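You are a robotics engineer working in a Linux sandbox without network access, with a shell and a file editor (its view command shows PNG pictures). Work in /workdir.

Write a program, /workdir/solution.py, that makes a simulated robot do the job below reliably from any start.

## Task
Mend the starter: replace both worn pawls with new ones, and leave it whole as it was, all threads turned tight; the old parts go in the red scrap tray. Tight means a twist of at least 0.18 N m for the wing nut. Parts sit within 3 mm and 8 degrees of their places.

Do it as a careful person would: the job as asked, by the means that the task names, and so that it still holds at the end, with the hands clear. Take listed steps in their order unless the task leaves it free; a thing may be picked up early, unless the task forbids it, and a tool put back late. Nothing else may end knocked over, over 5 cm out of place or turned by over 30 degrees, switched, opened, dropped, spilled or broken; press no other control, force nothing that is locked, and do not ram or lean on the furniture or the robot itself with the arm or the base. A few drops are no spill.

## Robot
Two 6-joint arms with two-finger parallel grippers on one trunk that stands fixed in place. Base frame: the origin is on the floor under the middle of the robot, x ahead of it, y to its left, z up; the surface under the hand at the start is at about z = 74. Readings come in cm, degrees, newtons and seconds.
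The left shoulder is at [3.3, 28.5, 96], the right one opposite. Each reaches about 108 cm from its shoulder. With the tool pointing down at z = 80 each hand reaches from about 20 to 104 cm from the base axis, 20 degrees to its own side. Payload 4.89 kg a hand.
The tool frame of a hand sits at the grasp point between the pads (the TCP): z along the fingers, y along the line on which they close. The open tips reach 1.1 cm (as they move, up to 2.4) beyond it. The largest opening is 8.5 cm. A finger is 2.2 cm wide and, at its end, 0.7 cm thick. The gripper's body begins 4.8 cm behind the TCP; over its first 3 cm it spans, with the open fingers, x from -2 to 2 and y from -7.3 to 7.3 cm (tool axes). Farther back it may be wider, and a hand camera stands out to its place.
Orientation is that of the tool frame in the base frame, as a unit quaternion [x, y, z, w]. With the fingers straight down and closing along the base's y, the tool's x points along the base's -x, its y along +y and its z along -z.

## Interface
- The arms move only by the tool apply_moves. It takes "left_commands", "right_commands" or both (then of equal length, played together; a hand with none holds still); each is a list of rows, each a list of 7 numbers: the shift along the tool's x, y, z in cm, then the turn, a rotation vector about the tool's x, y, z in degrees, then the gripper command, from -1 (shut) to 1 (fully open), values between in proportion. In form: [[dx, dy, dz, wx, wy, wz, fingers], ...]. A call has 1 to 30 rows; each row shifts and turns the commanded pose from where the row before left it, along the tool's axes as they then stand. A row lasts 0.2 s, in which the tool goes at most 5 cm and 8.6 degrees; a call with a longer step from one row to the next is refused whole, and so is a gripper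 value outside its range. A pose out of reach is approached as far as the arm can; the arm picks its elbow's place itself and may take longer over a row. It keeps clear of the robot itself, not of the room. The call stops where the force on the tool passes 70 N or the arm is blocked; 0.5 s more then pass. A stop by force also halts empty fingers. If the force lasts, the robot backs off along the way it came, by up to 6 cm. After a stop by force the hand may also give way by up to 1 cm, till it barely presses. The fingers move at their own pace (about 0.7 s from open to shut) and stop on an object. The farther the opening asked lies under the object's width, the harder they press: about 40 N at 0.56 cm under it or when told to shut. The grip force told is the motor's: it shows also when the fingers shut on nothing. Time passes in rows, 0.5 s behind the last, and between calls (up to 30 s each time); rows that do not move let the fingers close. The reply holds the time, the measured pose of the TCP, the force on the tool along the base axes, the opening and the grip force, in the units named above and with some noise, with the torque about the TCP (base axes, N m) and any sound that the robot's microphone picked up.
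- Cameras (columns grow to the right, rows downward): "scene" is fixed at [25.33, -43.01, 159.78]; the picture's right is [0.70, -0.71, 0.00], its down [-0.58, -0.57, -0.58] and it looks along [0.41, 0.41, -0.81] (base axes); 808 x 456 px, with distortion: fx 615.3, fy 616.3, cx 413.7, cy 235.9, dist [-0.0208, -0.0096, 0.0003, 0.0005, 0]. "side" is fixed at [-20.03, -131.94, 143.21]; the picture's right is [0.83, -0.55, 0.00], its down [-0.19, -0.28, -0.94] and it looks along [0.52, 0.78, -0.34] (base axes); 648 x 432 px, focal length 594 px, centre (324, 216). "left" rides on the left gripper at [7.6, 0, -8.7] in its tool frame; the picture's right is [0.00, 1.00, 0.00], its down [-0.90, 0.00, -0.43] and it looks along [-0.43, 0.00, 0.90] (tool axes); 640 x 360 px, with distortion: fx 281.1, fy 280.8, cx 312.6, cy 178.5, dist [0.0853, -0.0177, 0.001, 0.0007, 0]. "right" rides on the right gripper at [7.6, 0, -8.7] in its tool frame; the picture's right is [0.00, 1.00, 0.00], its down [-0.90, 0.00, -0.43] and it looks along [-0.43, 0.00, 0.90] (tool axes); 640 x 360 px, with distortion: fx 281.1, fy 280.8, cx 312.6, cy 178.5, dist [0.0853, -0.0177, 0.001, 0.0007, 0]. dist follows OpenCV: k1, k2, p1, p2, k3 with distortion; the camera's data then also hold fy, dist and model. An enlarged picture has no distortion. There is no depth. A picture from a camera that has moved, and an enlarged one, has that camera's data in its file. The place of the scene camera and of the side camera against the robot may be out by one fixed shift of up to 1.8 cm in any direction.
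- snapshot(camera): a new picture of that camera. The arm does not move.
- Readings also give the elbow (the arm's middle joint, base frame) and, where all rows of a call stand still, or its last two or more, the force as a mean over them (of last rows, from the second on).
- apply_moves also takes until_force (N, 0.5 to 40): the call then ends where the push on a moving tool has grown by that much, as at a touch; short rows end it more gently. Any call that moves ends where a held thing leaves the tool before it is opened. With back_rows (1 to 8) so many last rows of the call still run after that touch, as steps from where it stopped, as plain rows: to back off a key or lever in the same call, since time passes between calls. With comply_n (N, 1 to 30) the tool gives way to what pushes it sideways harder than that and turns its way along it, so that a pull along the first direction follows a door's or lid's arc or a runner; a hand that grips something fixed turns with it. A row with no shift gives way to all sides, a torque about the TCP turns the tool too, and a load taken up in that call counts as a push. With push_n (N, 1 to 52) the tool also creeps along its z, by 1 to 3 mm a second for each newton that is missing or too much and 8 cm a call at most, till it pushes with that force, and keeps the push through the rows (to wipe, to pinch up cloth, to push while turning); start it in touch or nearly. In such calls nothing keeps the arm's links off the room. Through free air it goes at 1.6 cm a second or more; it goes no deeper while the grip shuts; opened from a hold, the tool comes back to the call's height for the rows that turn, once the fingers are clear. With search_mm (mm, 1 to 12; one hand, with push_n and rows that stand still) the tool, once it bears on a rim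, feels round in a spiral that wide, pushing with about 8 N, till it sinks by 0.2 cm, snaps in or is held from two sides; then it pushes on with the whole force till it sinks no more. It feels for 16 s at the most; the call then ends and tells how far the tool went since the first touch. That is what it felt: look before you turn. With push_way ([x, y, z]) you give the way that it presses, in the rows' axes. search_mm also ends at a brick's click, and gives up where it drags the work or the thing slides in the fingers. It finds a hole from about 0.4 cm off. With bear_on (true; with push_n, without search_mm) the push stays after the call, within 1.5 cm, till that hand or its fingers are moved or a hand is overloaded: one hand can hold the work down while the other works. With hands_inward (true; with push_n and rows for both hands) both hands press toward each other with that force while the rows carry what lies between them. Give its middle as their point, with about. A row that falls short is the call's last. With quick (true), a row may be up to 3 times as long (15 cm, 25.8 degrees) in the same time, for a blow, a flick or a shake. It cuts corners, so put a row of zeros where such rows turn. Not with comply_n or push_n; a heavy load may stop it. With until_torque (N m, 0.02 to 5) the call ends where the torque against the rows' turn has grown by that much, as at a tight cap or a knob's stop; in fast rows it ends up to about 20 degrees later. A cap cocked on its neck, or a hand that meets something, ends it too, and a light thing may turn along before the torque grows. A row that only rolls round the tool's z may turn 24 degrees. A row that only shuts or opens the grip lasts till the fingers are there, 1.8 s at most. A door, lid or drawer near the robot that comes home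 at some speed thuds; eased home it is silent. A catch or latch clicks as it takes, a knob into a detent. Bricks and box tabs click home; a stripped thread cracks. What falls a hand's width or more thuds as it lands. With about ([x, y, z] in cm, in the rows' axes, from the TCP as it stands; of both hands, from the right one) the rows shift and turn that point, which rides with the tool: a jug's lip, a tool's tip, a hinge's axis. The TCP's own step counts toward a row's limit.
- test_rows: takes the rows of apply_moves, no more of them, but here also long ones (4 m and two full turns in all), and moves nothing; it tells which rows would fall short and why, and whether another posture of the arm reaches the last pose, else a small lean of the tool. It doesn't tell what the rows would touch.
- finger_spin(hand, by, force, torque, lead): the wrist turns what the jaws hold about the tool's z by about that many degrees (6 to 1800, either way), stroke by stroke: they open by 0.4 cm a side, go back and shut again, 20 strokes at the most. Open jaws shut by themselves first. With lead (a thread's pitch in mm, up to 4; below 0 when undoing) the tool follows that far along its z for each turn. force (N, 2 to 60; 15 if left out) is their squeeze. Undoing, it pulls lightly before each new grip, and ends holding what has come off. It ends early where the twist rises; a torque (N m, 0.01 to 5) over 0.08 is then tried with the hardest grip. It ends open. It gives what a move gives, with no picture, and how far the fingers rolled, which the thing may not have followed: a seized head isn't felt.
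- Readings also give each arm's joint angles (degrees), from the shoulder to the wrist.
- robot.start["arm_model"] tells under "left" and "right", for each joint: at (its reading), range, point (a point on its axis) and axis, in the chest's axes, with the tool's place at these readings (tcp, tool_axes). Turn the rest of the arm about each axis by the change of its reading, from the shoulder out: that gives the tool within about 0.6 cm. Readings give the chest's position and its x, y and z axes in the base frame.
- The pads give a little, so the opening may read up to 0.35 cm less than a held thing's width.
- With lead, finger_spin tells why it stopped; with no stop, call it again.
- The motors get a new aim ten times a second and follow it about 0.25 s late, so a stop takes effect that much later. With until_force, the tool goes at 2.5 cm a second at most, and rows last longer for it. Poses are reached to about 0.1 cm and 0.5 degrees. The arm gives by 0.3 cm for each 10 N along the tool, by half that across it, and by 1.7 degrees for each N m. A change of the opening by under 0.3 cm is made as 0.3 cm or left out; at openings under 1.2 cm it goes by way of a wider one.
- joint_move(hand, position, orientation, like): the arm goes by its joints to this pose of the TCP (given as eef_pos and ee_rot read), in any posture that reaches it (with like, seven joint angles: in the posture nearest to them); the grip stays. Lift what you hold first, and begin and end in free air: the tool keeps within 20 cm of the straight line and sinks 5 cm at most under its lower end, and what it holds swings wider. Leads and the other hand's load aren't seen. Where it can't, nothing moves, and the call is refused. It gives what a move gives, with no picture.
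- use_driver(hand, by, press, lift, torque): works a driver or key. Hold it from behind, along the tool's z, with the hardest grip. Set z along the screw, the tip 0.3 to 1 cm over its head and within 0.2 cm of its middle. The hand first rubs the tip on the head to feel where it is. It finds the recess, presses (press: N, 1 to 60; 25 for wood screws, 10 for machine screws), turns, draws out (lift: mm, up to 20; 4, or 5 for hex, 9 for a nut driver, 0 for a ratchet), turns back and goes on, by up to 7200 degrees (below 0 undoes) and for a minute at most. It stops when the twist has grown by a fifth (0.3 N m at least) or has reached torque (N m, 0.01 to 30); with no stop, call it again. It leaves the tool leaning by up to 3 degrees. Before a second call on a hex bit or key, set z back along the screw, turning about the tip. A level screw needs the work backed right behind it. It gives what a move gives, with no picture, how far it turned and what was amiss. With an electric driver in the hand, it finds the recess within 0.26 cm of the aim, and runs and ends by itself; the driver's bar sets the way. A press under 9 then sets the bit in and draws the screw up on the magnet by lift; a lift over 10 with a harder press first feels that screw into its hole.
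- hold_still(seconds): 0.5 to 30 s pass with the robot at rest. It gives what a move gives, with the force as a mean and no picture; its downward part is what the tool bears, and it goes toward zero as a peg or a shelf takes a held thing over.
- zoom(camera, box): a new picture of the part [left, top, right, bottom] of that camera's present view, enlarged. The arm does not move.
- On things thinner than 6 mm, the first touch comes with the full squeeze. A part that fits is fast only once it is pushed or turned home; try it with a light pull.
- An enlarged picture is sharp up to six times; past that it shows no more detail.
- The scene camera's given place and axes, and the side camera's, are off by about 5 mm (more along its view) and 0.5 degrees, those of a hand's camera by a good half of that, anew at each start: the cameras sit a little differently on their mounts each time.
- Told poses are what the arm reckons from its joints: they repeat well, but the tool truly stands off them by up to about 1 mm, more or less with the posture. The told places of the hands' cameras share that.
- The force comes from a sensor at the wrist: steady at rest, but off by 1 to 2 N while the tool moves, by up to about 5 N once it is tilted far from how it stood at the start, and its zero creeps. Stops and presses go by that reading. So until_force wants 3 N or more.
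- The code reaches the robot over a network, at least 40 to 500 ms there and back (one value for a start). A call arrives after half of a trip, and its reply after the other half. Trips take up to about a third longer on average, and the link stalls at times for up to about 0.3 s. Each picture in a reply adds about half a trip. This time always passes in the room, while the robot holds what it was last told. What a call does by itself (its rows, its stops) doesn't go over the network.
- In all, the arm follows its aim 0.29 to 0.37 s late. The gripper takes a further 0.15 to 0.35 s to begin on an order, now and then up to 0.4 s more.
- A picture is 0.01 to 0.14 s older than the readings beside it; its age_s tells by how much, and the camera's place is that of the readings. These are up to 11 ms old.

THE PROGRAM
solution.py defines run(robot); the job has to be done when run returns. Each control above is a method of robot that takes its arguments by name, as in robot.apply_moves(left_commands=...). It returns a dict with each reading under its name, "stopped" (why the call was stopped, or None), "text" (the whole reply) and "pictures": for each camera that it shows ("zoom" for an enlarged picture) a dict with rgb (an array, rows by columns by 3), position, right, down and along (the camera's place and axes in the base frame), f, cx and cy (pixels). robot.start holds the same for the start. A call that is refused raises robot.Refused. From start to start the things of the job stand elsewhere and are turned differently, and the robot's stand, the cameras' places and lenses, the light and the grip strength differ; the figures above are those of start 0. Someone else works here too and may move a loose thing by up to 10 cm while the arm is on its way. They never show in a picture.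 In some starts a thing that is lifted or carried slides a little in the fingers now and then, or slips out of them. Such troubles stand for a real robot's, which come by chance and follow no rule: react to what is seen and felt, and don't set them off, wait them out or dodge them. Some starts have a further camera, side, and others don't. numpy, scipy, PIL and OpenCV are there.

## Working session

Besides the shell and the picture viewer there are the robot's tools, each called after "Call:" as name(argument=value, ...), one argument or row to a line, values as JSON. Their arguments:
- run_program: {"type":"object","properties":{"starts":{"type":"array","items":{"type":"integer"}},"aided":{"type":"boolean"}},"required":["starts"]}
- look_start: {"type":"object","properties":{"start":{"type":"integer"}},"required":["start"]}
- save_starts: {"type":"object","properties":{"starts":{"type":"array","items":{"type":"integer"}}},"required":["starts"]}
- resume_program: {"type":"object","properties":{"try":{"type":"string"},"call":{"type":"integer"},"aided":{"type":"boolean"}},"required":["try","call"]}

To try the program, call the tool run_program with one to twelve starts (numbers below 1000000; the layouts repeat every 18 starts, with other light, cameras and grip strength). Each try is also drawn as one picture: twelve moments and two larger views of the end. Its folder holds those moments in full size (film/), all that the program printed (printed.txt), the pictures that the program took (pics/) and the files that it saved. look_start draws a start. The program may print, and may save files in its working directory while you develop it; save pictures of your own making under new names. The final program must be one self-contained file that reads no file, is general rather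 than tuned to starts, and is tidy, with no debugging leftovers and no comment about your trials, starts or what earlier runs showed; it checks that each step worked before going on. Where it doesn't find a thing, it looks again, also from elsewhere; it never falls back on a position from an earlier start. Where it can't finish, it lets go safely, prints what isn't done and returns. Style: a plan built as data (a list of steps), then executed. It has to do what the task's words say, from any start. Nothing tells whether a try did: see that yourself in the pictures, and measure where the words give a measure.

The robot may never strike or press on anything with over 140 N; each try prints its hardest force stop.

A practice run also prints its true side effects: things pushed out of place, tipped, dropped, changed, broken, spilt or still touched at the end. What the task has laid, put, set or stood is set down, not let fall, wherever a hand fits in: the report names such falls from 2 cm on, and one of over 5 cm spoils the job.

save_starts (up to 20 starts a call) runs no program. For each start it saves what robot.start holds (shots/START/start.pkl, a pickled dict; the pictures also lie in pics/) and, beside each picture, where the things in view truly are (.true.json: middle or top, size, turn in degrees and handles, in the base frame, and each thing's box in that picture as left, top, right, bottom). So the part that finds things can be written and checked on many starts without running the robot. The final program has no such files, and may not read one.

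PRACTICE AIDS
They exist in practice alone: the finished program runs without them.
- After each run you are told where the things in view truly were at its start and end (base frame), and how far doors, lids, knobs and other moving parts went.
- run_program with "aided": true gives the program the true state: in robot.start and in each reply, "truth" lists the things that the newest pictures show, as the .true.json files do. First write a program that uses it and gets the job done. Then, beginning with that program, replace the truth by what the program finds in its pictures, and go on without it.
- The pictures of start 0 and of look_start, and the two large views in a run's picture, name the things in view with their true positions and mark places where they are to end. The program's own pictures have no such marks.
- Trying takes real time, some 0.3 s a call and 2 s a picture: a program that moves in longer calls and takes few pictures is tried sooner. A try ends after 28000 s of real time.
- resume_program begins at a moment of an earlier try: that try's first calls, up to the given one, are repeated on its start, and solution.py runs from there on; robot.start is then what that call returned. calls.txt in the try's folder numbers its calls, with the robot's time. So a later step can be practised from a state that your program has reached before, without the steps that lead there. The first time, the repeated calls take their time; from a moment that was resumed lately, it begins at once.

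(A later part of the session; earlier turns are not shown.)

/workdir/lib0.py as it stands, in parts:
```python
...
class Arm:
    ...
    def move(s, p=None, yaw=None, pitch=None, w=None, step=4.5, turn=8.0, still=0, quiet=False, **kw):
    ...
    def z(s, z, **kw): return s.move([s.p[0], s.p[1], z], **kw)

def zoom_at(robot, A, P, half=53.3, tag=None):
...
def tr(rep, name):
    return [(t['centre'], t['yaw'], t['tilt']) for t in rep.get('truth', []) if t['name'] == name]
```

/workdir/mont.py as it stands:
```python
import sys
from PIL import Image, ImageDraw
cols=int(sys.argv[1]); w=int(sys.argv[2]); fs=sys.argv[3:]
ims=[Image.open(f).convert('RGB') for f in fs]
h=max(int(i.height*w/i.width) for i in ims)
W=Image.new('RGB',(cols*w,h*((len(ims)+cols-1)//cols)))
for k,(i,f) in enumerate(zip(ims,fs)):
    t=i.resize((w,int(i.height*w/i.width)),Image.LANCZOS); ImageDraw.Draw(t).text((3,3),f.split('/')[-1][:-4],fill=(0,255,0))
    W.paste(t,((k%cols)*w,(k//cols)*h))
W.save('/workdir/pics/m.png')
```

View /workdir/pics/m.png

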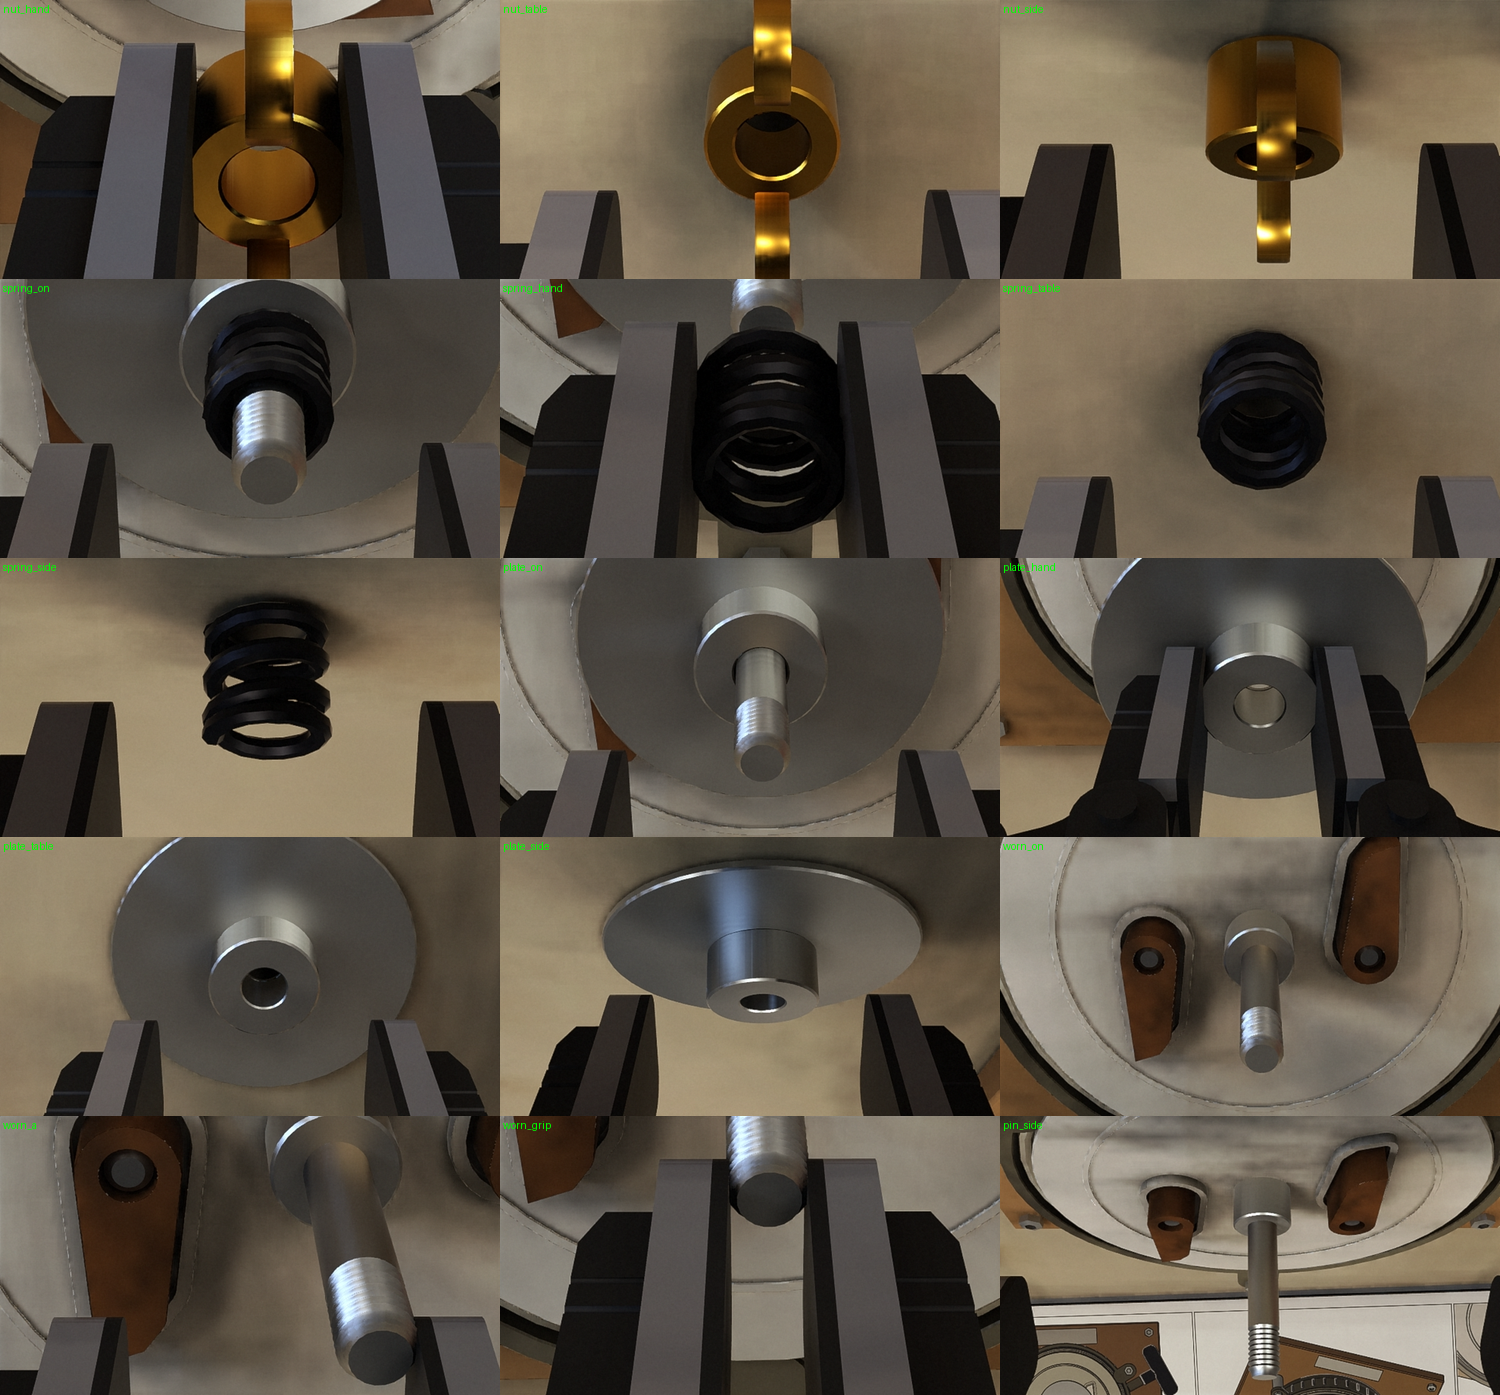

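```bash
cd /workdir; grep -n "309.1\|311.7" runs/006_start0/calls.txt; cat lib0.py > solution.py; cat >> solution.py <<'E'

def run(robot):
    c = np.array([65.5, -5.0, 83.2])
    R = Arm(robot, 'right'); L = Arm(robot, 'left')
    def inhand(tag, dz=2.0, half=53.3):
        R.move(still=1, quiet=True)
        return zoom_at(robot, R, R.p - [0, 0, dz], half, tag)
    def park(xy, z, tag, name, h, half=53.3, w=3.0):
        R.move([xy[0], xy[1], 89], 0)
        R.z(z + 0.6)
        R.z(z - 0.4, step=0.1, until_force=4)
        R.move(w=w, still=5)
        R.z(80, still=1)
        rep = zoom_at(robot, R, [xy[0], xy[1], 74 + h], half, tag + '_table'); print(name, tr(rep, name))
        R.move([xy[0], xy[1], 89], pitch=0)
    for s, xy in ((1, (68, -22)), (-1, (72, -26))):
        R.move([c[0] + s * 0.9, c[1] - s * 2.5, 87], 0, w=2.0, still=4)
        rep = R.z(81.05, step=0.2, until_force=4)
        if rep['stopped']: return
        inhand(f'worn_pre{s}')
        R.move(w=0, still=5)
        rep = inhand(f'worn_grip{s}')
        R.z(87, step=0.5)
        rep = inhand(f'worn_hand{s}'); print(tr(rep, 'worn pawl'))
        park(xy, 76.8, f'worn{s}', 'worn pawl', 0.7)
    R.move([c[0], c[1], 86.5], 0, w=8.5, still=4)
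    zoom_at(robot, R, c - [0, 0, 3], 90, 'pin_on')
    R.move([c[0] + 1, c[1] - 2.5, 86], 0, still=1)
    zoom_at(robot, R, [c[0] + 1, c[1] - 2.5, 78.6], 53.3, 'pin_a')
    R.move([c[0] - 1, c[1] + 2.5, 86], 0, still=1)
    zoom_at(robot, R, [c[0] - 1, c[1] + 2.5, 78.6], 53.3, 'pin_b')
    R.move([c[0] - 5, c[1], 84], pitch=-35, w=8.5, still=3)
    zoom_at(robot, R, c - [0, 0, 3], 110, 'pin_side')
    R.move([c[0], c[1], 89], pitch=0)
    P = np.array([50.2, -25.5, 74.8])
    R.move([P[0], P[1], 89], 105)
    R.z(80, still=1); zoom_at(robot, R, P, 53.3, 'new_table')
    R.move([P[0] - 1.5, P[1] + 6, 78], 105, still=1); zoom_at(robot, R, P, 53.3, 'new_top')
    R.move([P[0], P[1], 79], 15, still=1); zoom_at(robot, R, P, 53.3, 'new_cross')
    R.move([P[0], P[1], 79], 105, w=2.4, still=3)
    R.z(76.85, step=0.5); R.move(w=0, still=5); R.z(80)
    rep = inhand('new_hand'); print(tr(rep, 'new pawl'))
    # side view of the gripper from the other hand
    R.move([60, -5, 98], 0)
    L.move([60, 8, 98], -90, pitch=-55, still=2)
    robot.snapshot(camera='left')
    zoom_at(robot, L, [60, -5, 97], 100, 'other_view')
E
```

```text
185:185 309.1 s apply_moves
186:186 311.7 s apply_moves
187:187 311.7 s zoom
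```

Call:
resume_program(
  try="runs/006_start0",
  call=185,
  aided=true,
)

```text
start 0: the program ran to its end; ended at 318 s after 2 calls; force stops 0; side effects: none; picture: runs/007_start0/film.png
truly, at the start (base frame, cm): new pawl middle [50.2, -25.5, 74.5], turned 15.0 degrees; new pawl middle [79.0, -20.4, 74.5], turned -110.0 degrees; cam plate middle [65.5, -5.0, 80.0], turned -90.0 degrees; brake spring middle [65.5, -5.0, 81.4], turned -90.0 degrees; wing nut middle [65.5, -5.0, 83.2], turned -90.0 degrees; worn pawl middle [66.5, -7.5, 78.8], turned -90.0 degrees; worn pawl middle [64.5, -2.5, 78.8], turned 90.0 degrees; red scrap tray top [64.7, 18.6, 74.4], turned -88.0 degrees; scrap tray middle [64.7, 18.6, 75.5], turned -88.0 degrees; leaflet middle [95.4, -2.8, 87.3], turned -84.0 degrees
truly, at the end (base frame, cm): new pawl middle [50.2, -25.5, 74.5], turned 15.0 degrees; new pawl middle [79.0, -20.4, 74.5], turned -110.0 degrees; cam plate middle [60.0, -22.0, 74.7], turned -90.0 degrees; brake spring middle [68.0, -32.1, 74.8], turned -90.0 degrees; wing nut middle [60.0, -32.0, 75.0], turned 0.0 degrees; worn pawl middle [66.5, -7.5, 78.8], turned -90.0 degrees; worn pawl middle [64.5, -2.5, 78.8], turned 90.0 degrees; red scrap tray top [64.7, 18.6, 74.4], turned -88.0 degrees; scrap tray middle [64.7, 18.6, 75.5], turned -88.0 degrees; leaflet middle [95.4, -2.8, 87.3], turned -84.0 degrees
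mv r [66.4 -7.5 87. ] 0 -> [66.39, -7.54, 86.97] F [0.2, -0.1, 0.9] M [0.02, -0.02, -0.01] w 1.95 0.0  t 311.4 []
mv r [66.4  -7.5  81.05] 0 -> [66.5, -7.56, 81.86] F [1.0, -0.1, 1.2] M [-0.02, 0.0, 0.0] w 1.95 0.0 stopped in row 28 (right hand): the force on the tool changed by as mu t 317.7 []
```

```bash
cd /workdir; python3 - <<'E'
s=open('solution.py').read()
s=s.replace("""        R.move([c[0] + s * 0.9, c[1] - s * 2.5, 87], 0, w=2.0, still=4)
""","""        if s == 1: R.move([c[0] + 1.05, c[1] - 2.5, 87], 90, w=4.4, still=4)
        else: R.move([c[0] - 1.9, c[1] + 2.5, 87], 0, w=2.0, still=4)
""").replace("if rep['stopped']: return","if rep['stopped']: R.z(87); continue").replace("""        rep = inhand(f'worn_hand{s}'); print(tr(rep, 'worn pawl'))
""","""        rep = inhand(f'worn_hand{s}', half=70); print(tr(rep, 'worn pawl'))
        robot.hold_still(seconds=20)
        rep = inhand(f'worn_later{s}', half=70); print(tr(rep, 'worn pawl'))
""").replace("park(xy, 76.8, f'worn{s}', 'worn pawl', 0.7)","park(xy, 76.8, f'worn{s}', 'worn pawl', 0.7, w=4.5)").replace("inhand(f'worn_pre{s}')","inhand(f'worn_pre{s}', half=70)").replace("inhand(f'worn_grip{s}')","inhand(f'worn_grip{s}', half=70)")
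open('solution.py','w').write(s)
E
```

```text
(no output)
```

Call:
resume_program(
  try="runs/006_start0",
  call=185,
  aided=true,
)

```text
start 0: the program ran to its end; ended at 453 s after 66 calls; force stops 0; side effects: starter pawl is still touched; picture: runs/008_start0/film.png
truly, at the start (base frame, cm): new pawl middle [50.2, -25.5, 74.5], turned 15.0 degrees; new pawl middle [79.0, -20.4, 74.5], turned -110.0 degrees; cam plate middle [65.5, -5.0, 80.0], turned -90.0 degrees; brake spring middle [65.5, -5.0, 81.4], turned -90.0 degrees; wing nut middle [65.5, -5.0, 83.2], turned -90.0 degrees; worn pawl middle [66.5, -7.5, 78.8], turned -90.0 degrees; worn pawl middle [64.5, -2.5, 78.8], turned 90.0 degrees; red scrap tray top [64.7, 18.6, 74.4], turned -88.0 degrees; scrap tray middle [64.7, 18.6, 75.5], turned -88.0 degrees; leaflet middle [95.4, -2.8, 87.3], turned -84.0 degrees
truly, at the end (base frame, cm): new pawl middle [60.2, -5.0, 95.7], turned -91.0 degrees; new pawl middle [79.0, -20.4, 74.5], turned -110.0 degrees; cam plate middle [60.0, -22.0, 74.7], turned -90.0 degrees; brake spring middle [68.0, -32.1, 74.8], turned -90.0 degrees; wing nut middle [60.0, -32.0, 75.0], turned 0.0 degrees; worn pawl middle [68.2, -22.1, 74.5], turned -180.0 degrees; worn pawl middle [72.8, -26.1, 74.5], turned 90.0 degrees; red scrap tray top [64.7, 18.6, 74.4], turned -88.0 degrees; scrap tray middle [64.7, 18.6, 75.5], turned -88.0 degrees; leaflet middle [95.4, -2.8, 87.3], turned -84.0 degrees
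1.91, -26.03, 77.39] F [0.3, 0.0, 0.8] M [0.01, 0.03, 0.0] w 1.17 39.4  t 407.7 []
mv r [ 72.  -26.   76.4] 0 -> [71.92, -26.03, 76.76] F [0.5, 0.4, 1.3] M [-0.03, 0.05, 0.01] w 1.17 39.3 stopped in row 10 (right hand): the force on the tool changed by as mu t 410.3 []
mv r [ 71.92 -26.03  76.76] 0 -> [71.92, -26.03, 76.76] F [0.3, -0.1, 1.3] M [0.01, 0.03, 0.01] w 4.49 0.0  t 412.2 []
mv r [ 71.92 -26.03  80.  ] 0 -> [71.88, -26.05, 79.99] F [0.7, 0.1, 0.2] M [0.01, 0.08, -0.01] w 4.49 0.0  t 413.3 []
worn pawl [([68.2, -22.1, 74.5], -180.0, 0), ([72.8, -26.1, 74.5], 90.0, 0)]
mv r [ 72. -26.  89.] 0 -> [71.94, -25.99, 88.97] F [0.1, 0.3, -0.1] M [-0.04, 0.0, -0.01] w 4.49 0.1  t 414.9 []
mv r [65.5 -5.  86.5] 0 -> [65.46, -4.98, 86.42] F [0.4, 0.1, 0.2] M [-0.01, 0.05, -0.02] w 8.46 0.0  t 417.4 []
mv r [66.5 -7.5 86. ] 0 -> [66.41, -7.48, 85.95] F [0.1, 0.2, 0.7] M [0.0, 0.01, -0.02] w 8.46 0.2  t 418.8 []
mv r [64.5 -2.5 86. ] 0 -> [64.45, -2.52, 85.85] F [0.4, -0.6, 0.5] M [0.09, 0.04, 0.0] w 8.46 0.0  t 420.4 []
mv r [60.5 -5.  84. ] 0 -> [60.48, -5.03, 83.94] F [2.3, 0.9, 1.5] M [-0.1, 0.38, -0.05] w 8.46 0.2  t 423.0 []
mv r [65.5 -5.  89. ] 0 -> [65.46, -4.97, 88.94] F [-0.2, 0.3, 0.1] M [-0.03, -0.05, -0.01] w 8.46 0.0  t 424.9 []
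mv r [ 50.2 -25.5  89. ] 105 -> [50.17, -25.48, 89.0] F [0.0, -0.1, 0.5] M [0.02, 0.0, 0.01] w 8.46 0.1  t 428.5 []
mv r [ 50.2 -25.5  80. ] 105 -> [50.13, -25.53, 80.0] F [0.4, 0.1, 0.4] M [0.01, 0.04, 0.0] w 8.46 0.1  t 429.8 []
mv r [ 48.7 -19.5  78. ] 105 -> [48.69, -19.52, 77.95] F [0.0, 0.0, 0.6] M [0.01, -0.01, 0.0] w 8.46 0.1  t 431.4 []
mv r [ 50.2 -25.5  79. ] 15 -> [50.17, -25.55, 78.94] F [-0.2, 1.1, 0.6] M [-0.15, -0.02, 0.0] w 8.46 0.0  t 435.0 []
mv r [ 50.2 -25.5  79. ] 105 -> [50.18, -25.55, 78.94] F [0.3, 0.3, 0.7] M [-0.02, 0.01, -0.01] w 2.46 0.1  t 439.0 []
mv r [ 50.2  -25.5   76.85] 105 -> [50.18, -25.54, 76.77] F [0.5, -0.2, 1.1] M [0.04, 0.06, 0.01] w 2.46 0.0  t 440.7 []
mv r [ 50.2  -25.5   76.85] 105 -> [50.18, -25.54, 76.77] F [0.6, -0.1, 1.1] M [0.02, 0.08, 0.01] w 1.29 39.6  t 443.2 []
mv r [ 50.2 -25.5  80. ] 105 -> [50.14, -25.55, 79.89] F [-0.1, -0.1, 0.5] M [0.03, -0.03, -0.01] w 1.29 39.9  t 444.1 []
[([50.2, -25.5, 77.7], 14.0, 0), ([79.0, -20.4, 74.5], -110.0, 0)]
mv r [60. -5. 98.] 0 -> [59.98, -4.9, 97.94] F [0.2, -0.3, 0.1] M [0.04, 0.02, -0.01] w 1.29 39.6  t 449.0 []
mv l [60.  8. 98.] -90 -> [60.01, 8.02, 98.01] F [-1.2, 0.9, -0.3] M [-0.12, -0.05, 0.05] w 8.5 0.1  t 453.0 []
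```

```bash
cd /workdir; cut -c1-150 runs/008_start0/printed.txt | head -24; p=runs/008_start0; python3 mont.py 3 500 $p/{worn_pre1,worn_grip1,worn_later1,worn_pre-1,worn_grip-1,worn_later-1,pin_on,pin_a,pin_b,pin_side,new_table,new_top,new_cross,new_hand,other_view}.png
```

```text
mv r [66.55 -7.5  87.  ] 90 -> [66.58, -7.58, 86.93] F [-0.4, -0.5, 0.8] M [0.08, -0.07, 0.0] w 4.37 0.0  t 313.1 []
mv r [66.55 -7.5  81.05] 90 -> [66.57, -7.58, 80.92] F [0.5, 0.3, 0.9] M [-0.03, 0.06, 0.03] w 4.37 0.2  t 319.8 []
mv r [66.55 -7.5  81.05] 90 -> [66.56, -7.58, 80.93] F [-0.9, -0.2, 0.6] M [0.04, 0.0, 0.02] w 3.35 39.6  t 323.7 []
mv r [66.55 -7.5  87.  ] 90 -> [66.51, -7.59, 86.94] F [0.3, 0.1, 0.4] M [0.0, 0.05, -0.01] w 3.35 40.1  t 328.2 []
[([66.6, -7.5, 84.8], -90.0, 0), ([64.5, -2.5, 78.8], 90.0, 0)]
[([66.6, -7.5, 84.8], -90.0, 0), ([64.5, -2.5, 78.8], 90.0, 0)]
mv r [ 68. -22.  89.] 0 -> [67.95, -22.05, 89.01] F [0.2, 0.0, 0.2] M [0.0, 0.0, -0.01] w 3.35 39.7  t 354.7 []
mv r [ 68.  -22.   77.4] 0 -> [67.97, -22.09, 77.42] F [0.6, 0.1, 0.8] M [-0.01, 0.07, 0.01] w 3.35 40.1  t 356.0 []
mv r [ 68.  -22.   76.4] 0 -> [68.02, -22.07, 76.72] F [0.0, 0.5, 1.4] M [-0.08, -0.01, 0.0] w 3.35 39.8 stopped in row 10 (right hand): the force on 
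mv r [ 68.02 -22.07  76.72] 0 -> [68.01, -22.06, 76.73] F [0.1, 0.2, 0.4] M [-0.04, 0.01, 0.0] w 4.52 0.1  t 360.6 []
mv r [ 68.02 -22.07  80.  ] 0 -> [67.95, -22.08, 79.98] F [0.2, 0.0, 0.1] M [0.02, 0.02, 0.0] w 4.52 0.0  t 361.7 []
worn pawl [([68.2, -22.1, 74.5], -180.0, 0), ([64.5, -2.5, 78.8], 90.0, 0)]
mv r [ 68. -22.  89.] 0 -> [67.91, -22.04, 89.01] F [0.1, 0.0, 0.0] M [0.01, -0.01, -0.02] w 4.52 0.1  t 363.3 []
mv r [63.6 -2.5 87. ] 0 -> [63.6, -2.51, 86.97] F [0.6, 0.1, 0.4] M [-0.01, 0.09, -0.01] w 1.99 0.0  t 365.8 []
mv r [63.6  -2.5  81.05] 0 -> [63.61, -2.47, 80.96] F [0.0, -0.2, 0.9] M [0.03, 0.0, 0.0] w 1.99 0.1  t 372.5 []
mv r [63.6  -2.5  81.05] 0 -> [63.61, -2.47, 80.96] F [-0.1, 0.0, 0.8] M [0.0, -0.02, 0.0] w 1.17 40.1  t 376.6 []
mv r [63.6 -2.5 87. ] 0 -> [63.59, -2.46, 86.99] F [0.4, -0.1, 0.2] M [0.01, 0.05, -0.01] w 1.17 39.5  t 381.1 []
[([68.2, -22.1, 74.5], -180.0, 0), ([64.4, -2.5, 84.8], 90.0, 0)]
[([68.2, -22.1, 74.5], -180.0, 0), ([64.4, -2.5, 84.8], 90.0, 0)]
mv r [ 72. -26.  89.] 0 -> [71.85, -26.07, 88.97] F [-0.1, 0.2, 0.5] M [-0.03, -0.02, 0.01] w 1.17 40.2  t 406.4 []
mv r [ 72.  -26.   77.4] 0 -> [71.91, -26.03, 77.39] F [0.3, 0.0, 0.8] M [0.01, 0.03, 0.0] w 1.17 39.4  t 407.7 []
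mv r [ 72.  -26.   76.4] 0 -> [71.92, -26.03, 76.76] F [0.5, 0.4, 1.3] M [-0.03, 0.05, 0.01] w 1.17 39.3 stopped in row 10 (right hand): the force on 
mv r [ 71.92 -26.03  76.76] 0 -> [71.92, -26.03, 76.76] F [0.3, -0.1, 1.3] M [0.01, 0.03, 0.01] w 4.49 0.0  t 412.2 []
mv r [ 71.92 -26.03  80.  ] 0 -> [71.88, -26.05, 79.99] F [0.7, 0.1, 0.2] M [0.01, 0.08, -0.01] w 4.49 0.0  t 413.3 []
```

View /workdir/pics/m.png

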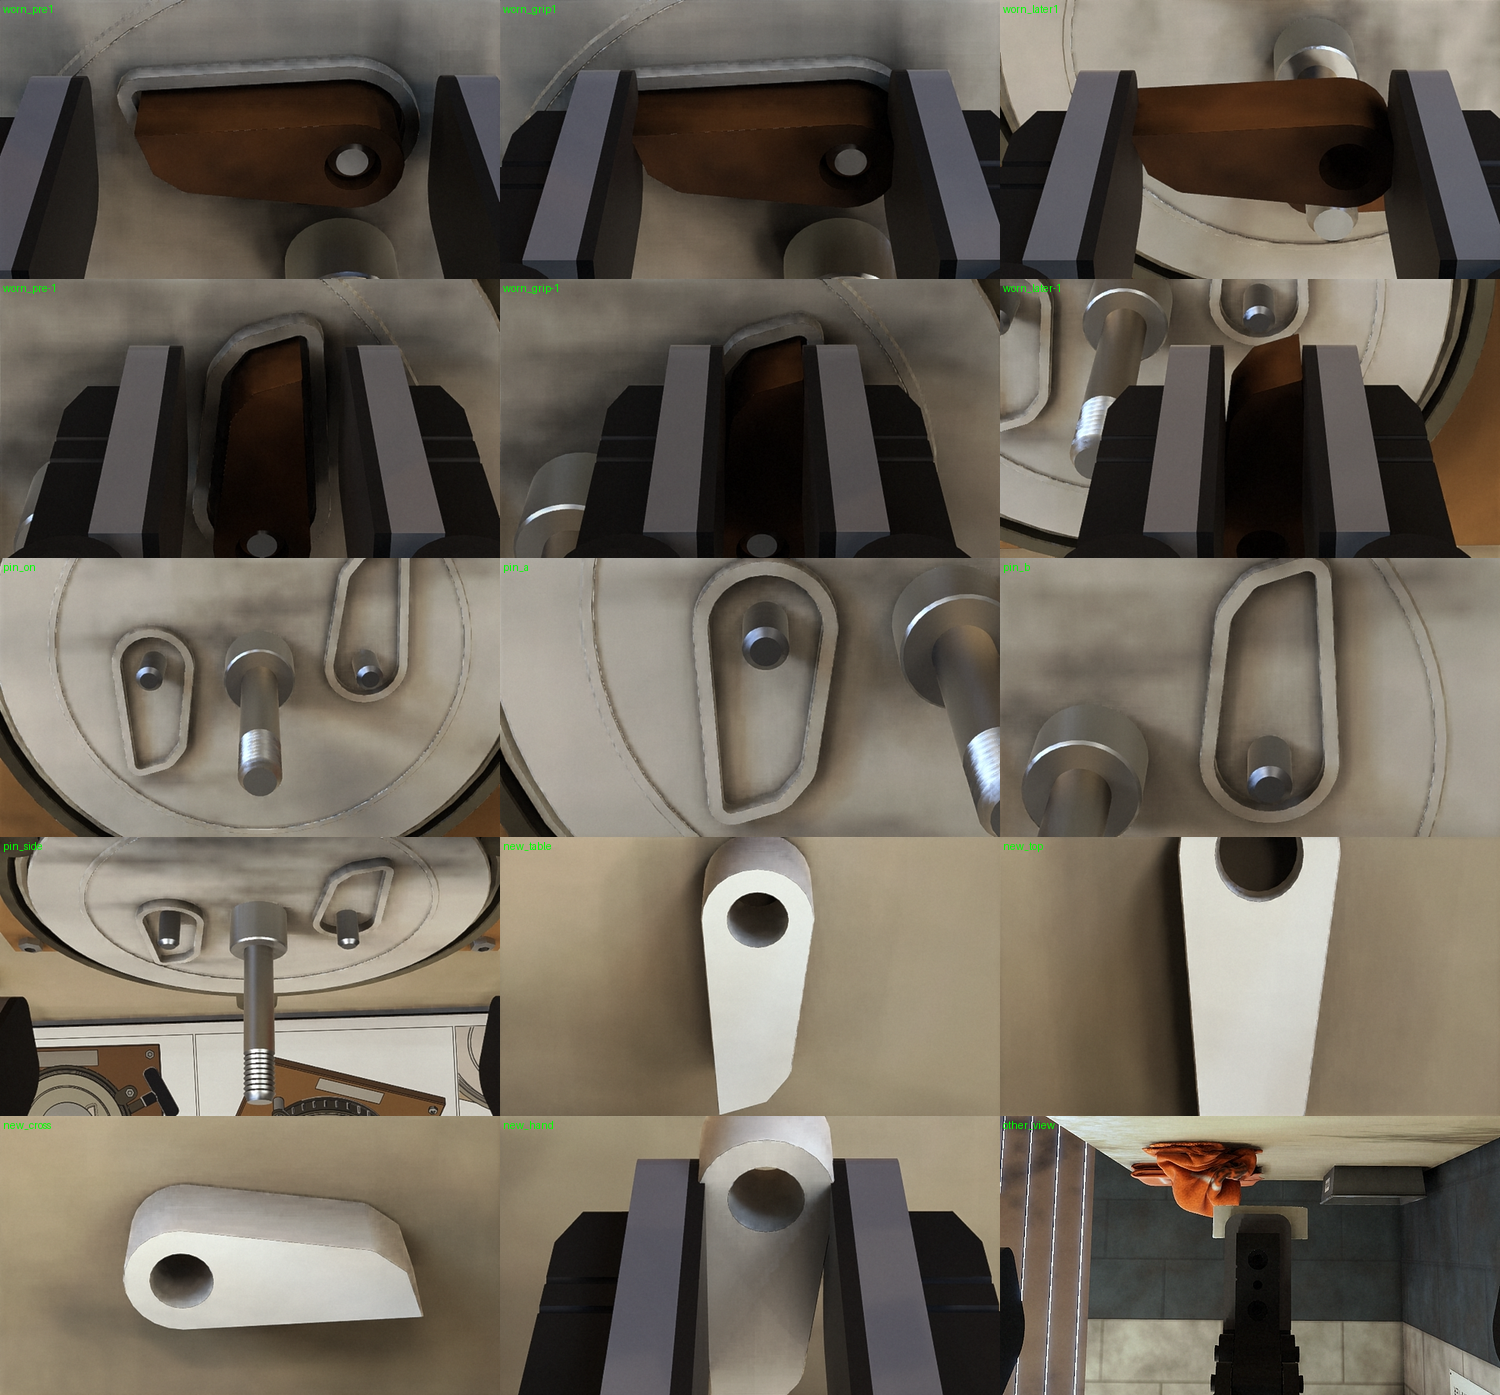

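```bash
cd /workdir; cat > aided.py <<'E'
import numpy as np, cv2, json, pickle
from scipy.spatial.transform import Rotation as Rot
from PIL import Image

BASE = {'right': np.array([6., -42.]), 'left': np.array([6., 42.])}
TABLE = 74.0
def down(yaw=0.0, pitch=0.0):
    return Rot.from_euler('z', yaw, degrees=True) * Rot.from_quat([0, 1, 0, 0]) * Rot.from_euler('y', pitch, degrees=True)
def wrap(a, p=360): return (a + p / 2) % p - p / 2
def unit(a): return np.array([np.cos(np.radians(a)), np.sin(np.radians(a))])
def tip(w): return float(np.interp(w, [0, 1.3, 2, 4, 6, 8.5], [2.38, 2.42, 2.40, 2.23, 1.87, 1.08]))
class Stop(Exception): pass
SHOTS = []
class Arm:
    def __init__(s, robot, side):
        s.r, s.side = robot, side
        s.sync(robot.start); s.g = 1.0; s.home = s.p.copy()
    def sync(s, rep):
        s.last = rep
        s.p = np.array(rep[s.side + '_eef_pos'], float)
        s.R = Rot.from_quat(rep[s.side + '_ee_rot'])
        q = rep[s.side + '_joint angles']
        y = s.R.apply([0, 1, 0]); yaw = np.degrees(np.arctan2(-y[0], y[1]))
        g = (q[0] - q[6]) * (1 if s.side == 'right' else -1)
        s.yaw = g + wrap(yaw - g); s.pitch = 0
    def dist(s, p): return np.linalg.norm(np.array(p[:2]) - BASE[s.side])
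    def heading(s, p):
        d = np.array(p[:2]) - BASE[s.side]
        return np.degrees(np.arctan2(d[1], d[0]) - np.arcsin(13.3 / np.linalg.norm(d)) * (1 if s.side == 'right' else -1))
    def get(s, k): return s.last[s.side + '_' + k]
    def move(s, p=None, yaw=None, w=None, step=4.0, turn=8.0, still=0, ok=False, **kw):
        p = s.p if p is None else np.array(p, float)
        yaw = s.yaw if yaw is None else yaw
        if w is not None: s.g = float(np.clip(w / 8.5 * 2 - 1, -1, 1))
        n = int(max(1, np.ceil(np.linalg.norm(p - s.p) / step), np.ceil(abs(yaw - s.yaw) / turn)))
        rows, Ri = [], s.R
        for i in range(1, n + 1):
            Rn = down(s.yaw + (yaw - s.yaw) * i / n)
            rows.append([float(v) for v in [*Ri.inv().apply((p - s.p) / n), *np.degrees((Ri.inv() * Rn).as_rotvec()), s.g]])
            Ri = Rn
        rows += [[0]*6 + [s.g]] * still
        for i in range(0, len(rows), 30):
            rep = s.r.apply_moves(**{s.side + '_commands': rows[i:i + 30]}, **kw)
            if rep['stopped']: break
        s.last = rep
        if rep['stopped'] or 'push_n' in kw: s.sync(rep)
        else: s.p, s.R, s.yaw = p, Ri, yaw
        extra = [l for l in rep['text'].split('\n') if not l.startswith(('left', 'right', 'chest', 'time'))]
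        print('  mv', s.side[0], np.round(p, 2), round(yaw), '->', s.get('eef_pos'), 'F', s.get('contact_force'), 'M', s.get('moment'), 'w', s.get('width'), s.get('gripper_force'), 't', rep['time_s'], [e[:110] for e in extra])
        if rep['stopped'] and not ok: raise Stop(rep['stopped'])
        return rep
    def z(s, z, **kw): return s.move([s.p[0], s.p[1], z], **kw)
    def settle(s, p=None):
        p = s.p.copy() if p is None else np.array(p, float)
        yaw = s.yaw
        for i in range(3):
            if np.linalg.norm(np.array(s.get('eef_pos'))[:2] - p[:2]) < 0.035: break
            s.sync(s.last); s.move(p, yaw)
    def look(s, P, half=53.3, tag=''):
        p = s.p + s.R.apply([7.6, 0, -8.7])
        v = s.R.inv().apply(np.array(P) - p)
        x, y, z = v[1], v @ [-0.9025, 0, -0.4309], v @ [-0.4309, 0, 0.9025]
        u, w = 312.6 + 281 * x / z, 178.5 + 281 * y / z
        u = float(np.clip(u, half, 640 - half)); w = float(np.clip(w, half * 9 / 16, 360 - half * 9 / 16))
        rep = s.r.zoom(camera=s.side, box=[u - half, w - half * 9 / 16, u + half, w + half * 9 / 16]) if half < 320 else s.r.snapshot(camera=s.side)
        pic = list(rep['pictures'].values())[0]
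        SHOTS.append(dict(tag=tag, side=s.side, pic=pic, truth=rep.get('truth'), pos=s.get('eef_pos'), rot=s.get('ee_rot'), width=s.get('width'), aim=np.array(P), t=s.last['time_s']))
        return rep['truth']

GRIP = {'wing nut': (1.5, 0.25, 2.0, 2.6), 'brake spring': (1.5, 0.3, 1.6, 2.8), 'cam plate': (2.0, 0.5, 1.3, 3.4), 'new pawl': (3.4, 0.4, 1.1, 4.5), 'worn pawl': (3.4, 0.4, 1.1, 4.5)}
def near(truth, name, p):
    c = [t for t in truth if t['name'] == name]
    return min(c, key=lambda t: np.linalg.norm(np.array(t['centre'][:2]) - p[:2])) if c else None

def run(robot):
    try: job(robot)
    except Stop as e:
        print('STOP', e)
        robot.hold_still(seconds=3)
        for c in ('left', 'right', 'scene'):
            print([(t['name'], t.get('centre'), t['yaw'], t.get('tilt')) for t in robot.snapshot(camera=c)['truth']])
    finally: pickle.dump(SHOTS, open('shots.pkl', 'wb'))

def job(robot):
    H = {k: Arm(robot, k) for k in BASE}
    T0 = robot.start['truth']
    c = np.array(near(T0, 'wing nut', np.zeros(2))['centre'])[:2]
    def use(A):
        B = H['left' if A.side == 'right' else 'right']
        away = [45, 42 if B.side == 'left' else -42, 100]
        if np.linalg.norm(B.p - away) > 1:
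            B.z(max(B.p[2], 90)); B.move(away, 0)
        return A
    def hand_for(*ps):
        A = min(H.values(), key=lambda A: max(A.dist(p) for p in ps))
        return A if max(A.dist(p) for p in ps) < 89 else None
    def goto(A, xy, z, yaw, w=None):
        if A.p[2] < 87: A.z(87, step=2)
        A.move([*xy, max(z, 87)], yaw, w=w, still=2 if w else 0)
        if z < 87: A.z(z, step=3)
    def inhand(A, name, tag):
        t = near(A.look(A.p - [0, 0, 1.8], 100 if name == 'cam plate' else 70, tag + ':' + name), name, A.p)
        R = Rot.from_quat(A.get('ee_rot'))
        rel = R.inv().apply(np.array(t['centre']) - A.get('eef_pos'))
        print('INHAND', tag, name, np.round(rel, 2), round(wrap(t['yaw'] - A.yaw)), t['tilt'], 'w', A.get('width'))
        return t
    def pick(A, name, p, z0):
        wd, up, h, op = GRIP[name]
        hd = A.heading(p)
        goto(A, p[:2], 87, hd, op)
        t = near(A.look([*p[:2], z0], 320, 'wide:' + name), name, p)
        for i in range(3):
            p = np.array(t['centre'])
            yaw = hd + wrap(t['yaw'] - hd, 180) if name != 'brake spring' and name != 'cam plate' else hd
            goto(A, p[:2], 80 if z0 < 75 else 86.5, yaw) if i == 0 and z0 > 75 else (A.move([*p[:2], A.p[2]], yaw), A.z(80 if z0 < 75 else 86.5))
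            t = near(A.look([*p[:2], z0 + h], 100 if name == 'cam plate' else 70, 'before:' + name), name, p) or near(A.look([*p[:2], z0], 320, 'wide:' + name), name, p)
            if np.linalg.norm(np.array(t['centre']) - p) < 0.2: break
            print('MOVED', name, p, t['centre'])
        A.settle()
        A.z(z0 + up + tip(wd), step=0.5, until_force=8)
        A.move(w=0, still=4)
        inhand(A, name, 'gripped')
        A.z(87 if z0 > 75 else A.p[2] + 2, step=1)
        inhand(A, name, 'lifted')
    def put(A, name, xy, yaw, z0=TABLE):
        wd, up, h, op = GRIP[name]
        zt = z0 + up + tip(wd)
        goto(A, xy, zt + 1.2, yaw)
        inhand(A, name, 'arrived')
        A.z(zt - 0.6, step=0.15, until_force=4, ok=True)
        A.move(w=op, still=3)
        A.z(81, step=2)
        A.look([*xy, z0 + h], 100, 'put:' + name)
    def fit(A, name, xy, yaw, z0, ztop):
        wd, up, h, op = GRIP[name]
        zt = z0 + up + tip(wd)
        goto(A, xy, 87, yaw)
        t = inhand(A, name, 'arrived')
        A.look([*xy, ztop], 70, 'target:' + name)
        d = np.array(t['centre'][:2]) - A.get('eef_pos')[:2]
        A.move([*(xy - d), ztop + up + tip(wd) + 0.4], step=1.5); A.settle()
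        inhand(A, name, 'above')
        if name == 'wing nut': return
        rep = A.z(zt - 0.4, step=0.15, until_force=8, ok=True)
        print('SEAT', name, round(A.get('eef_pos')[2] - zt, 2))
        if A.get('eef_pos')[2] - zt > 0.2:
            A.move(still=5, push_n=8, search_mm=4, ok=True)
            rep = A.z(zt - 0.4, step=0.15, until_force=8, ok=True)
            print('SEAT2', name, round(A.get('eef_pos')[2] - zt, 2))
        A.move(w=op, still=3)
        A.z(87, step=2)
        t = near(A.look([*xy, z0 + h], 90, 'fitted:' + name), name, xy)
        print('FITTED', name, t['centre'], t['yaw'], t['tilt'])
    obstacles = [np.array(t['centre'][:2]) for t in T0 if t['name'] == 'new pawl']
    tray = near(T0, 'scrap tray', c) or near(robot.snapshot(camera='left')['truth'], 'scrap tray', c)
    if tray is None:
        use(H['left']).move([70, 20, 105]); tray = near(robot.snapshot(camera='left')['truth'], 'scrap tray', c)
    def spot(*hands):
        best = None
        for dx in np.arange(-22, 4, 2.):
            for dy in np.arange(-26, 27, 2.):
                p = c + [dx, dy]
                if max(abs(dx), abs(dy)) < 17.5 or any(A.dist(p) > 87 for A in hands) or np.linalg.norm(p - tray['centre'][:2]) < 16: continue
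                if min(np.linalg.norm(p - o) for o in obstacles) < 8: continue
                if best is None or np.hypot(dx, dy) < best[0]: best = (np.hypot(dx, dy), p)
        obstacles.append(best[1]); return best[1]
    M = use(hand_for(c))
    hd = M.heading(c)
    M.move([*(c - [8, 0]), 104], 0); M.look([*c, 78], 320, 'survey')
    for yaw in (0, -100, 100):
        M.move([*c, 89], yaw, still=1); M.look([*c, 78.2], 160, 'cal'); M.look([*c, 83.2], 70, 'calnut')
    def back(A, z, yaw):
        A.move(w=5.2, still=3)
        A.move([*c, z], A.yaw); A.move(yaw=yaw, turn=23)
    z = 84.85
    M.move(w=5.2); M.move(yaw=-90, turn=23); M.z(z, step=1)
    for k in range(16):
        M.settle([*c, z])
        M.move(w=0, still=3)
        M.move([*c, z + 0.0625], M.yaw + 180, turn=8.5)
        z += 0.0625
        if k >= 11 and not M.z(z + 0.5, step=0.1, until_force=4, ok=True)['stopped']: break
        back(M, z, -90)
    print('STROKES', k + 1)
    M.z(87, step=1); inhand(M, 'wing nut', 'lifted')
    park = {}
    for name, z0 in (('wing nut', None), ('brake spring', 80.6), ('cam plate', 79.3)):
        if z0: pick(M, name, c, z0)
        park[name] = spot(M); put(M, name, park[name], M.heading(park[name]))
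    slots = [c + [1.05, -2.5], c + [-1.05, 2.5]]
    for i, sl in enumerate(slots):
        tp = np.array(tray['centre'][:2])
        A = hand_for(sl, tp)
        if A is None:
            A = use(hand_for(sl)); pick(A, 'worn pawl', sl, 78.2)
            p = spot(*H.values()); put(A, 'worn pawl', p, A.heading(p))
            A = use(hand_for(tp)); pick(A, 'worn pawl', p, TABLE)
        else: pick(use(A), 'worn pawl', sl, 78.2)
        goto(A, tp, 87, A.heading(tp))
        tray = near(A.look([*tp, 76], 320, 'tray'), 'scrap tray', tp); tp = np.array(tray['centre'][:2])
        hd = A.heading(tp)
        put(A, 'worn pawl', tp + unit(tray['yaw'] + 90) * (1.5 if i else -1.5), hd + wrap(tray['yaw'] - 90 - hd, 180), 74.4)
    for sl, p, th in zip(slots, obstacles[:2], (-90, 90)):
        A = hand_for(sl, p)
        if A is None:
            A = use(hand_for(p)); pick(A, 'new pawl', p, TABLE)
            p = spot(*H.values()); put(A, 'new pawl', p, A.heading(p))
            A = hand_for(sl, p)
        pick(use(A), 'new pawl', p, TABLE)
        t = inhand(A, 'new pawl', 'again')
        yaw = wrap(A.yaw + th - t['yaw'])
        fit(A, 'new pawl', sl, yaw, 78.2, 79.2)
    use(M)
    for name, z0 in (('cam plate', 79.3), ('brake spring', 80.6)):
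        pick(M, name, park[name], TABLE); fit(M, name, c, M.heading(c), z0, 83.2)
    pick(M, 'wing nut', park['wing nut'], TABLE)
    y0 = M.heading(c) + 100
    fit(M, 'wing nut', c, y0, 83.0, 83.2)
    M.z(85.2, step=0.1, until_force=5, ok=True)
    for k in range(18):
        rep = M.move(yaw=y0 - 180, turn=8, push_n=4, until_torque=0.22, ok=True) if k < 2 else M.move([*M.p[:2], M.p[2] - 0.0625], yaw=y0 - 180, turn=8, until_torque=0.22, ok=True)
        t = inhand(M, 'wing nut', 'turned'); print('NUT', k, t['centre'], t['yaw'], t['tilt'])
        if rep['stopped']: break
        if k == 0: M.z(M.p[2] + 0.4, step=0.1, until_force=4, ok=True)
        back(M, M.p[2], y0); M.move(w=0, still=3)
    M.last = robot.hold_still(seconds=1); print(M.get('moment'))
    for j in range(4):
        M.move(yaw=M.yaw - 2, turn=1)
        if abs(M.get('moment')[2]) > 0.3: break
    M.move(w=5.2, still=3); M.z(95)
    M.look([*c, 80], 107, 'end')
E
cp aided.py solution.py
```

```text
(no output)
```

Call:
run_program(
  starts=[0],
  aided=true,
)

```text
start 0: the program ran to its end; ended at 645 s after 408 calls; force stops 0; side effects: none; picture: runs/009_start0/film.png
truly, at the start (base frame, cm): new pawl middle [50.2, -25.5, 74.5], turned 15.0 degrees; new pawl middle [79.0, -20.4, 74.5], turned -110.0 degrees; cam plate middle [65.5, -5.0, 80.0], turned -90.0 degrees; brake spring middle [65.5, -5.0, 81.4], turned -90.0 degrees; wing nut middle [65.5, -5.0, 83.2], turned -90.0 degrees; worn pawl middle [66.5, -7.5, 78.8], turned -90.0 degrees; worn pawl middle [64.5, -2.5, 78.8], turned 90.0 degrees; red scrap tray top [64.7, 18.6, 74.4], turned -88.0 degrees; scrap tray middle [64.7, 18.6, 75.5], turned -88.0 degrees; leaflet middle [95.4, -2.8, 87.3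], turned -84.0 degrees
truly, at the end (base frame, cm): new pawl middle [66.5, -7.5, 78.8], turned -90.0 degrees; new pawl middle [64.5, -2.5, 78.8], turned 90.0 degrees; cam plate middle [65.5, -5.0, 80.0], turned -90.0 degrees; brake spring middle [65.5, -5.1, 81.4], turned -91.0 degrees; wing nut middle [65.5, -5.0, 83.2], turned 126.0 degrees; worn pawl middle [63.2, 18.5, 74.9], turned 1.0 degrees; worn pawl middle [66.3, 18.6, 74.9], turned -179.0 degrees; red scrap tray top [64.7, 18.6, 74.4], turned -88.0 degrees; scrap tray middle [64.7, 18.6, 75.5], turned -88.0 degrees; leaflet middle [95.4, -2.8, 87.3], turned -84.0 degrees
 -4.76, 85.35] F [0.2, 0.3, 0.7] M [-0.04, 0.0, 0.0] w 5.19 0.1 t 601.6 []
  mv r [65.5  -5.   85.08] 121 -> [65.33, -4.8, 85.34] F [-2.2, -1.5, 1.2] M [-0.05, 0.1, -0.02] w 1.48 39.7 t 603.9 []
  mv r [65.5  -5.   85.02] -59 -> [65.56, -5.18, 85.29] F [2.3, -10.6, 0.7] M [-0.23, -0.17, 0.02] w 1.48 39.8 t 609.2 []
INHAND turned wing nut [0.19 0.04 1.99] 179 0 w 1.48
NUT 9 [65.5, -5.0, 83.3] 120.0 0
  mv r [65.5  -5.   85.02] -59 -> [65.57, -5.19, 85.29] F [0.2, 0.8, 0.9] M [-0.12, 0.03, -0.02] w 5.19 0.1 t 611.9 []
  mv r [65.5  -5.   85.02] -59 -> [65.57, -5.19, 85.29] F [-0.2, 0.8, 0.8] M [-0.11, -0.03, -0.01] w 5.19 0.0 t 612.8 []
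  mv r [65.5  -5.   85.02] 121 -> [65.42, -4.76, 85.38] F [0.1, 0.2, 0.5] M [-0.02, 0.0, -0.01] w 5.19 0.1 t 615.2 []
  mv r [65.5  -5.   85.02] 121 -> [65.35, -4.82, 85.38] F [-2.1, -1.5, 1.1] M [-0.05, 0.09, -0.02] w 1.48 38.9 t 617.4 []
  mv r [65.5  -5.   84.96] -59 -> [65.57, -5.15, 85.31] F [1.7, -11.3, 0.7] M [-0.26, -0.08, 0.01] w 1.48 39.5 t 622.7 []
INHAND turned wing nut [0.17 0.02 2.01] -2 0 w 1.48
NUT 10 [65.5, -5.0, 83.3] -61.0 0
  mv r [65.5  -5.   84.96] -59 -> [65.57, -5.16, 85.32] F [0.2, 0.4, 0.5] M [-0.05, 0.01, -0.02] w 5.19 0.1 t 625.3 []
  mv r [65.5  -5.   84.96] -59 -> [65.57, -5.16, 85.32] F [0.3, 0.8, 0.4] M [-0.1, 0.04, -0.03] w 5.19 0.1 t 626.2 []
  mv r [65.5  -5.   84.96] 121 -> [65.4, -4.78, 85.34] F [0.1, 0.3, 0.8] M [-0.05, -0.01, -0.01] w 5.19 0.1 t 628.6 []
  mv r [65.5  -5.   84.96] 121 -> [65.35, -4.8, 85.34] F [-2.2, -0.9, 1.0] M [-0.1, 0.03, -0.01] w 1.48 39.3 t 631.1 []
  mv r [65.5 -5.  84.9] -59 -> [65.51, -5.06, 85.29] F [-0.7, 1.3, 0.4] M [0.01, -0.01, -0.15] w 1.48 39.4 t 636.4 ['stopped in row 23 (right hand): the torque grew by the amount asked; the commanded pose is now the measured on']
INHAND turned wing nut [0.06 0.04 2.09] 180 0 w 1.48
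NUT 11 [65.5, -5.0, 83.2] 126.0 0
[-0.04, 0.02, -0.08]
  mv r [65.51 -5.06 85.29] -56 -> [65.51, -5.09, 85.3] F [-2.7, 1.8, 0.8] M [-0.04, 0.01, 0.19] w 1.48 39.7 t 639.2 []
  mv r [65.51 -5.06 85.29] -58 -> [65.52, -5.11, 85.3] F [0.0, -0.2, 0.6] M [-0.05, 0.03, 0.28] w 1.52 39.9 t 640.4 []
  mv r [65.51 -5.06 85.29] -60 -> [65.52, -5.11, 85.3] F [0.4, 0.6, 0.9] M [-0.08, -0.06, 0.31] w 1.52 39.5 t 641.5 []
  mv r [65.51 -5.06 85.29] -60 -> [65.52, -5.11, 85.3] F [-0.1, 0.4, 0.9] M [-0.07, -0.03, -0.01] w 5.19 0.0 t 643.6 []
  mv r [65.51 -5.06 95.  ] -60 -> [65.5, -5.12, 95.02] F [0.3, 0.2, 0.2] M [-0.03, 0.04, -0.01] w 5.19 0.1 t 644.9 []
```

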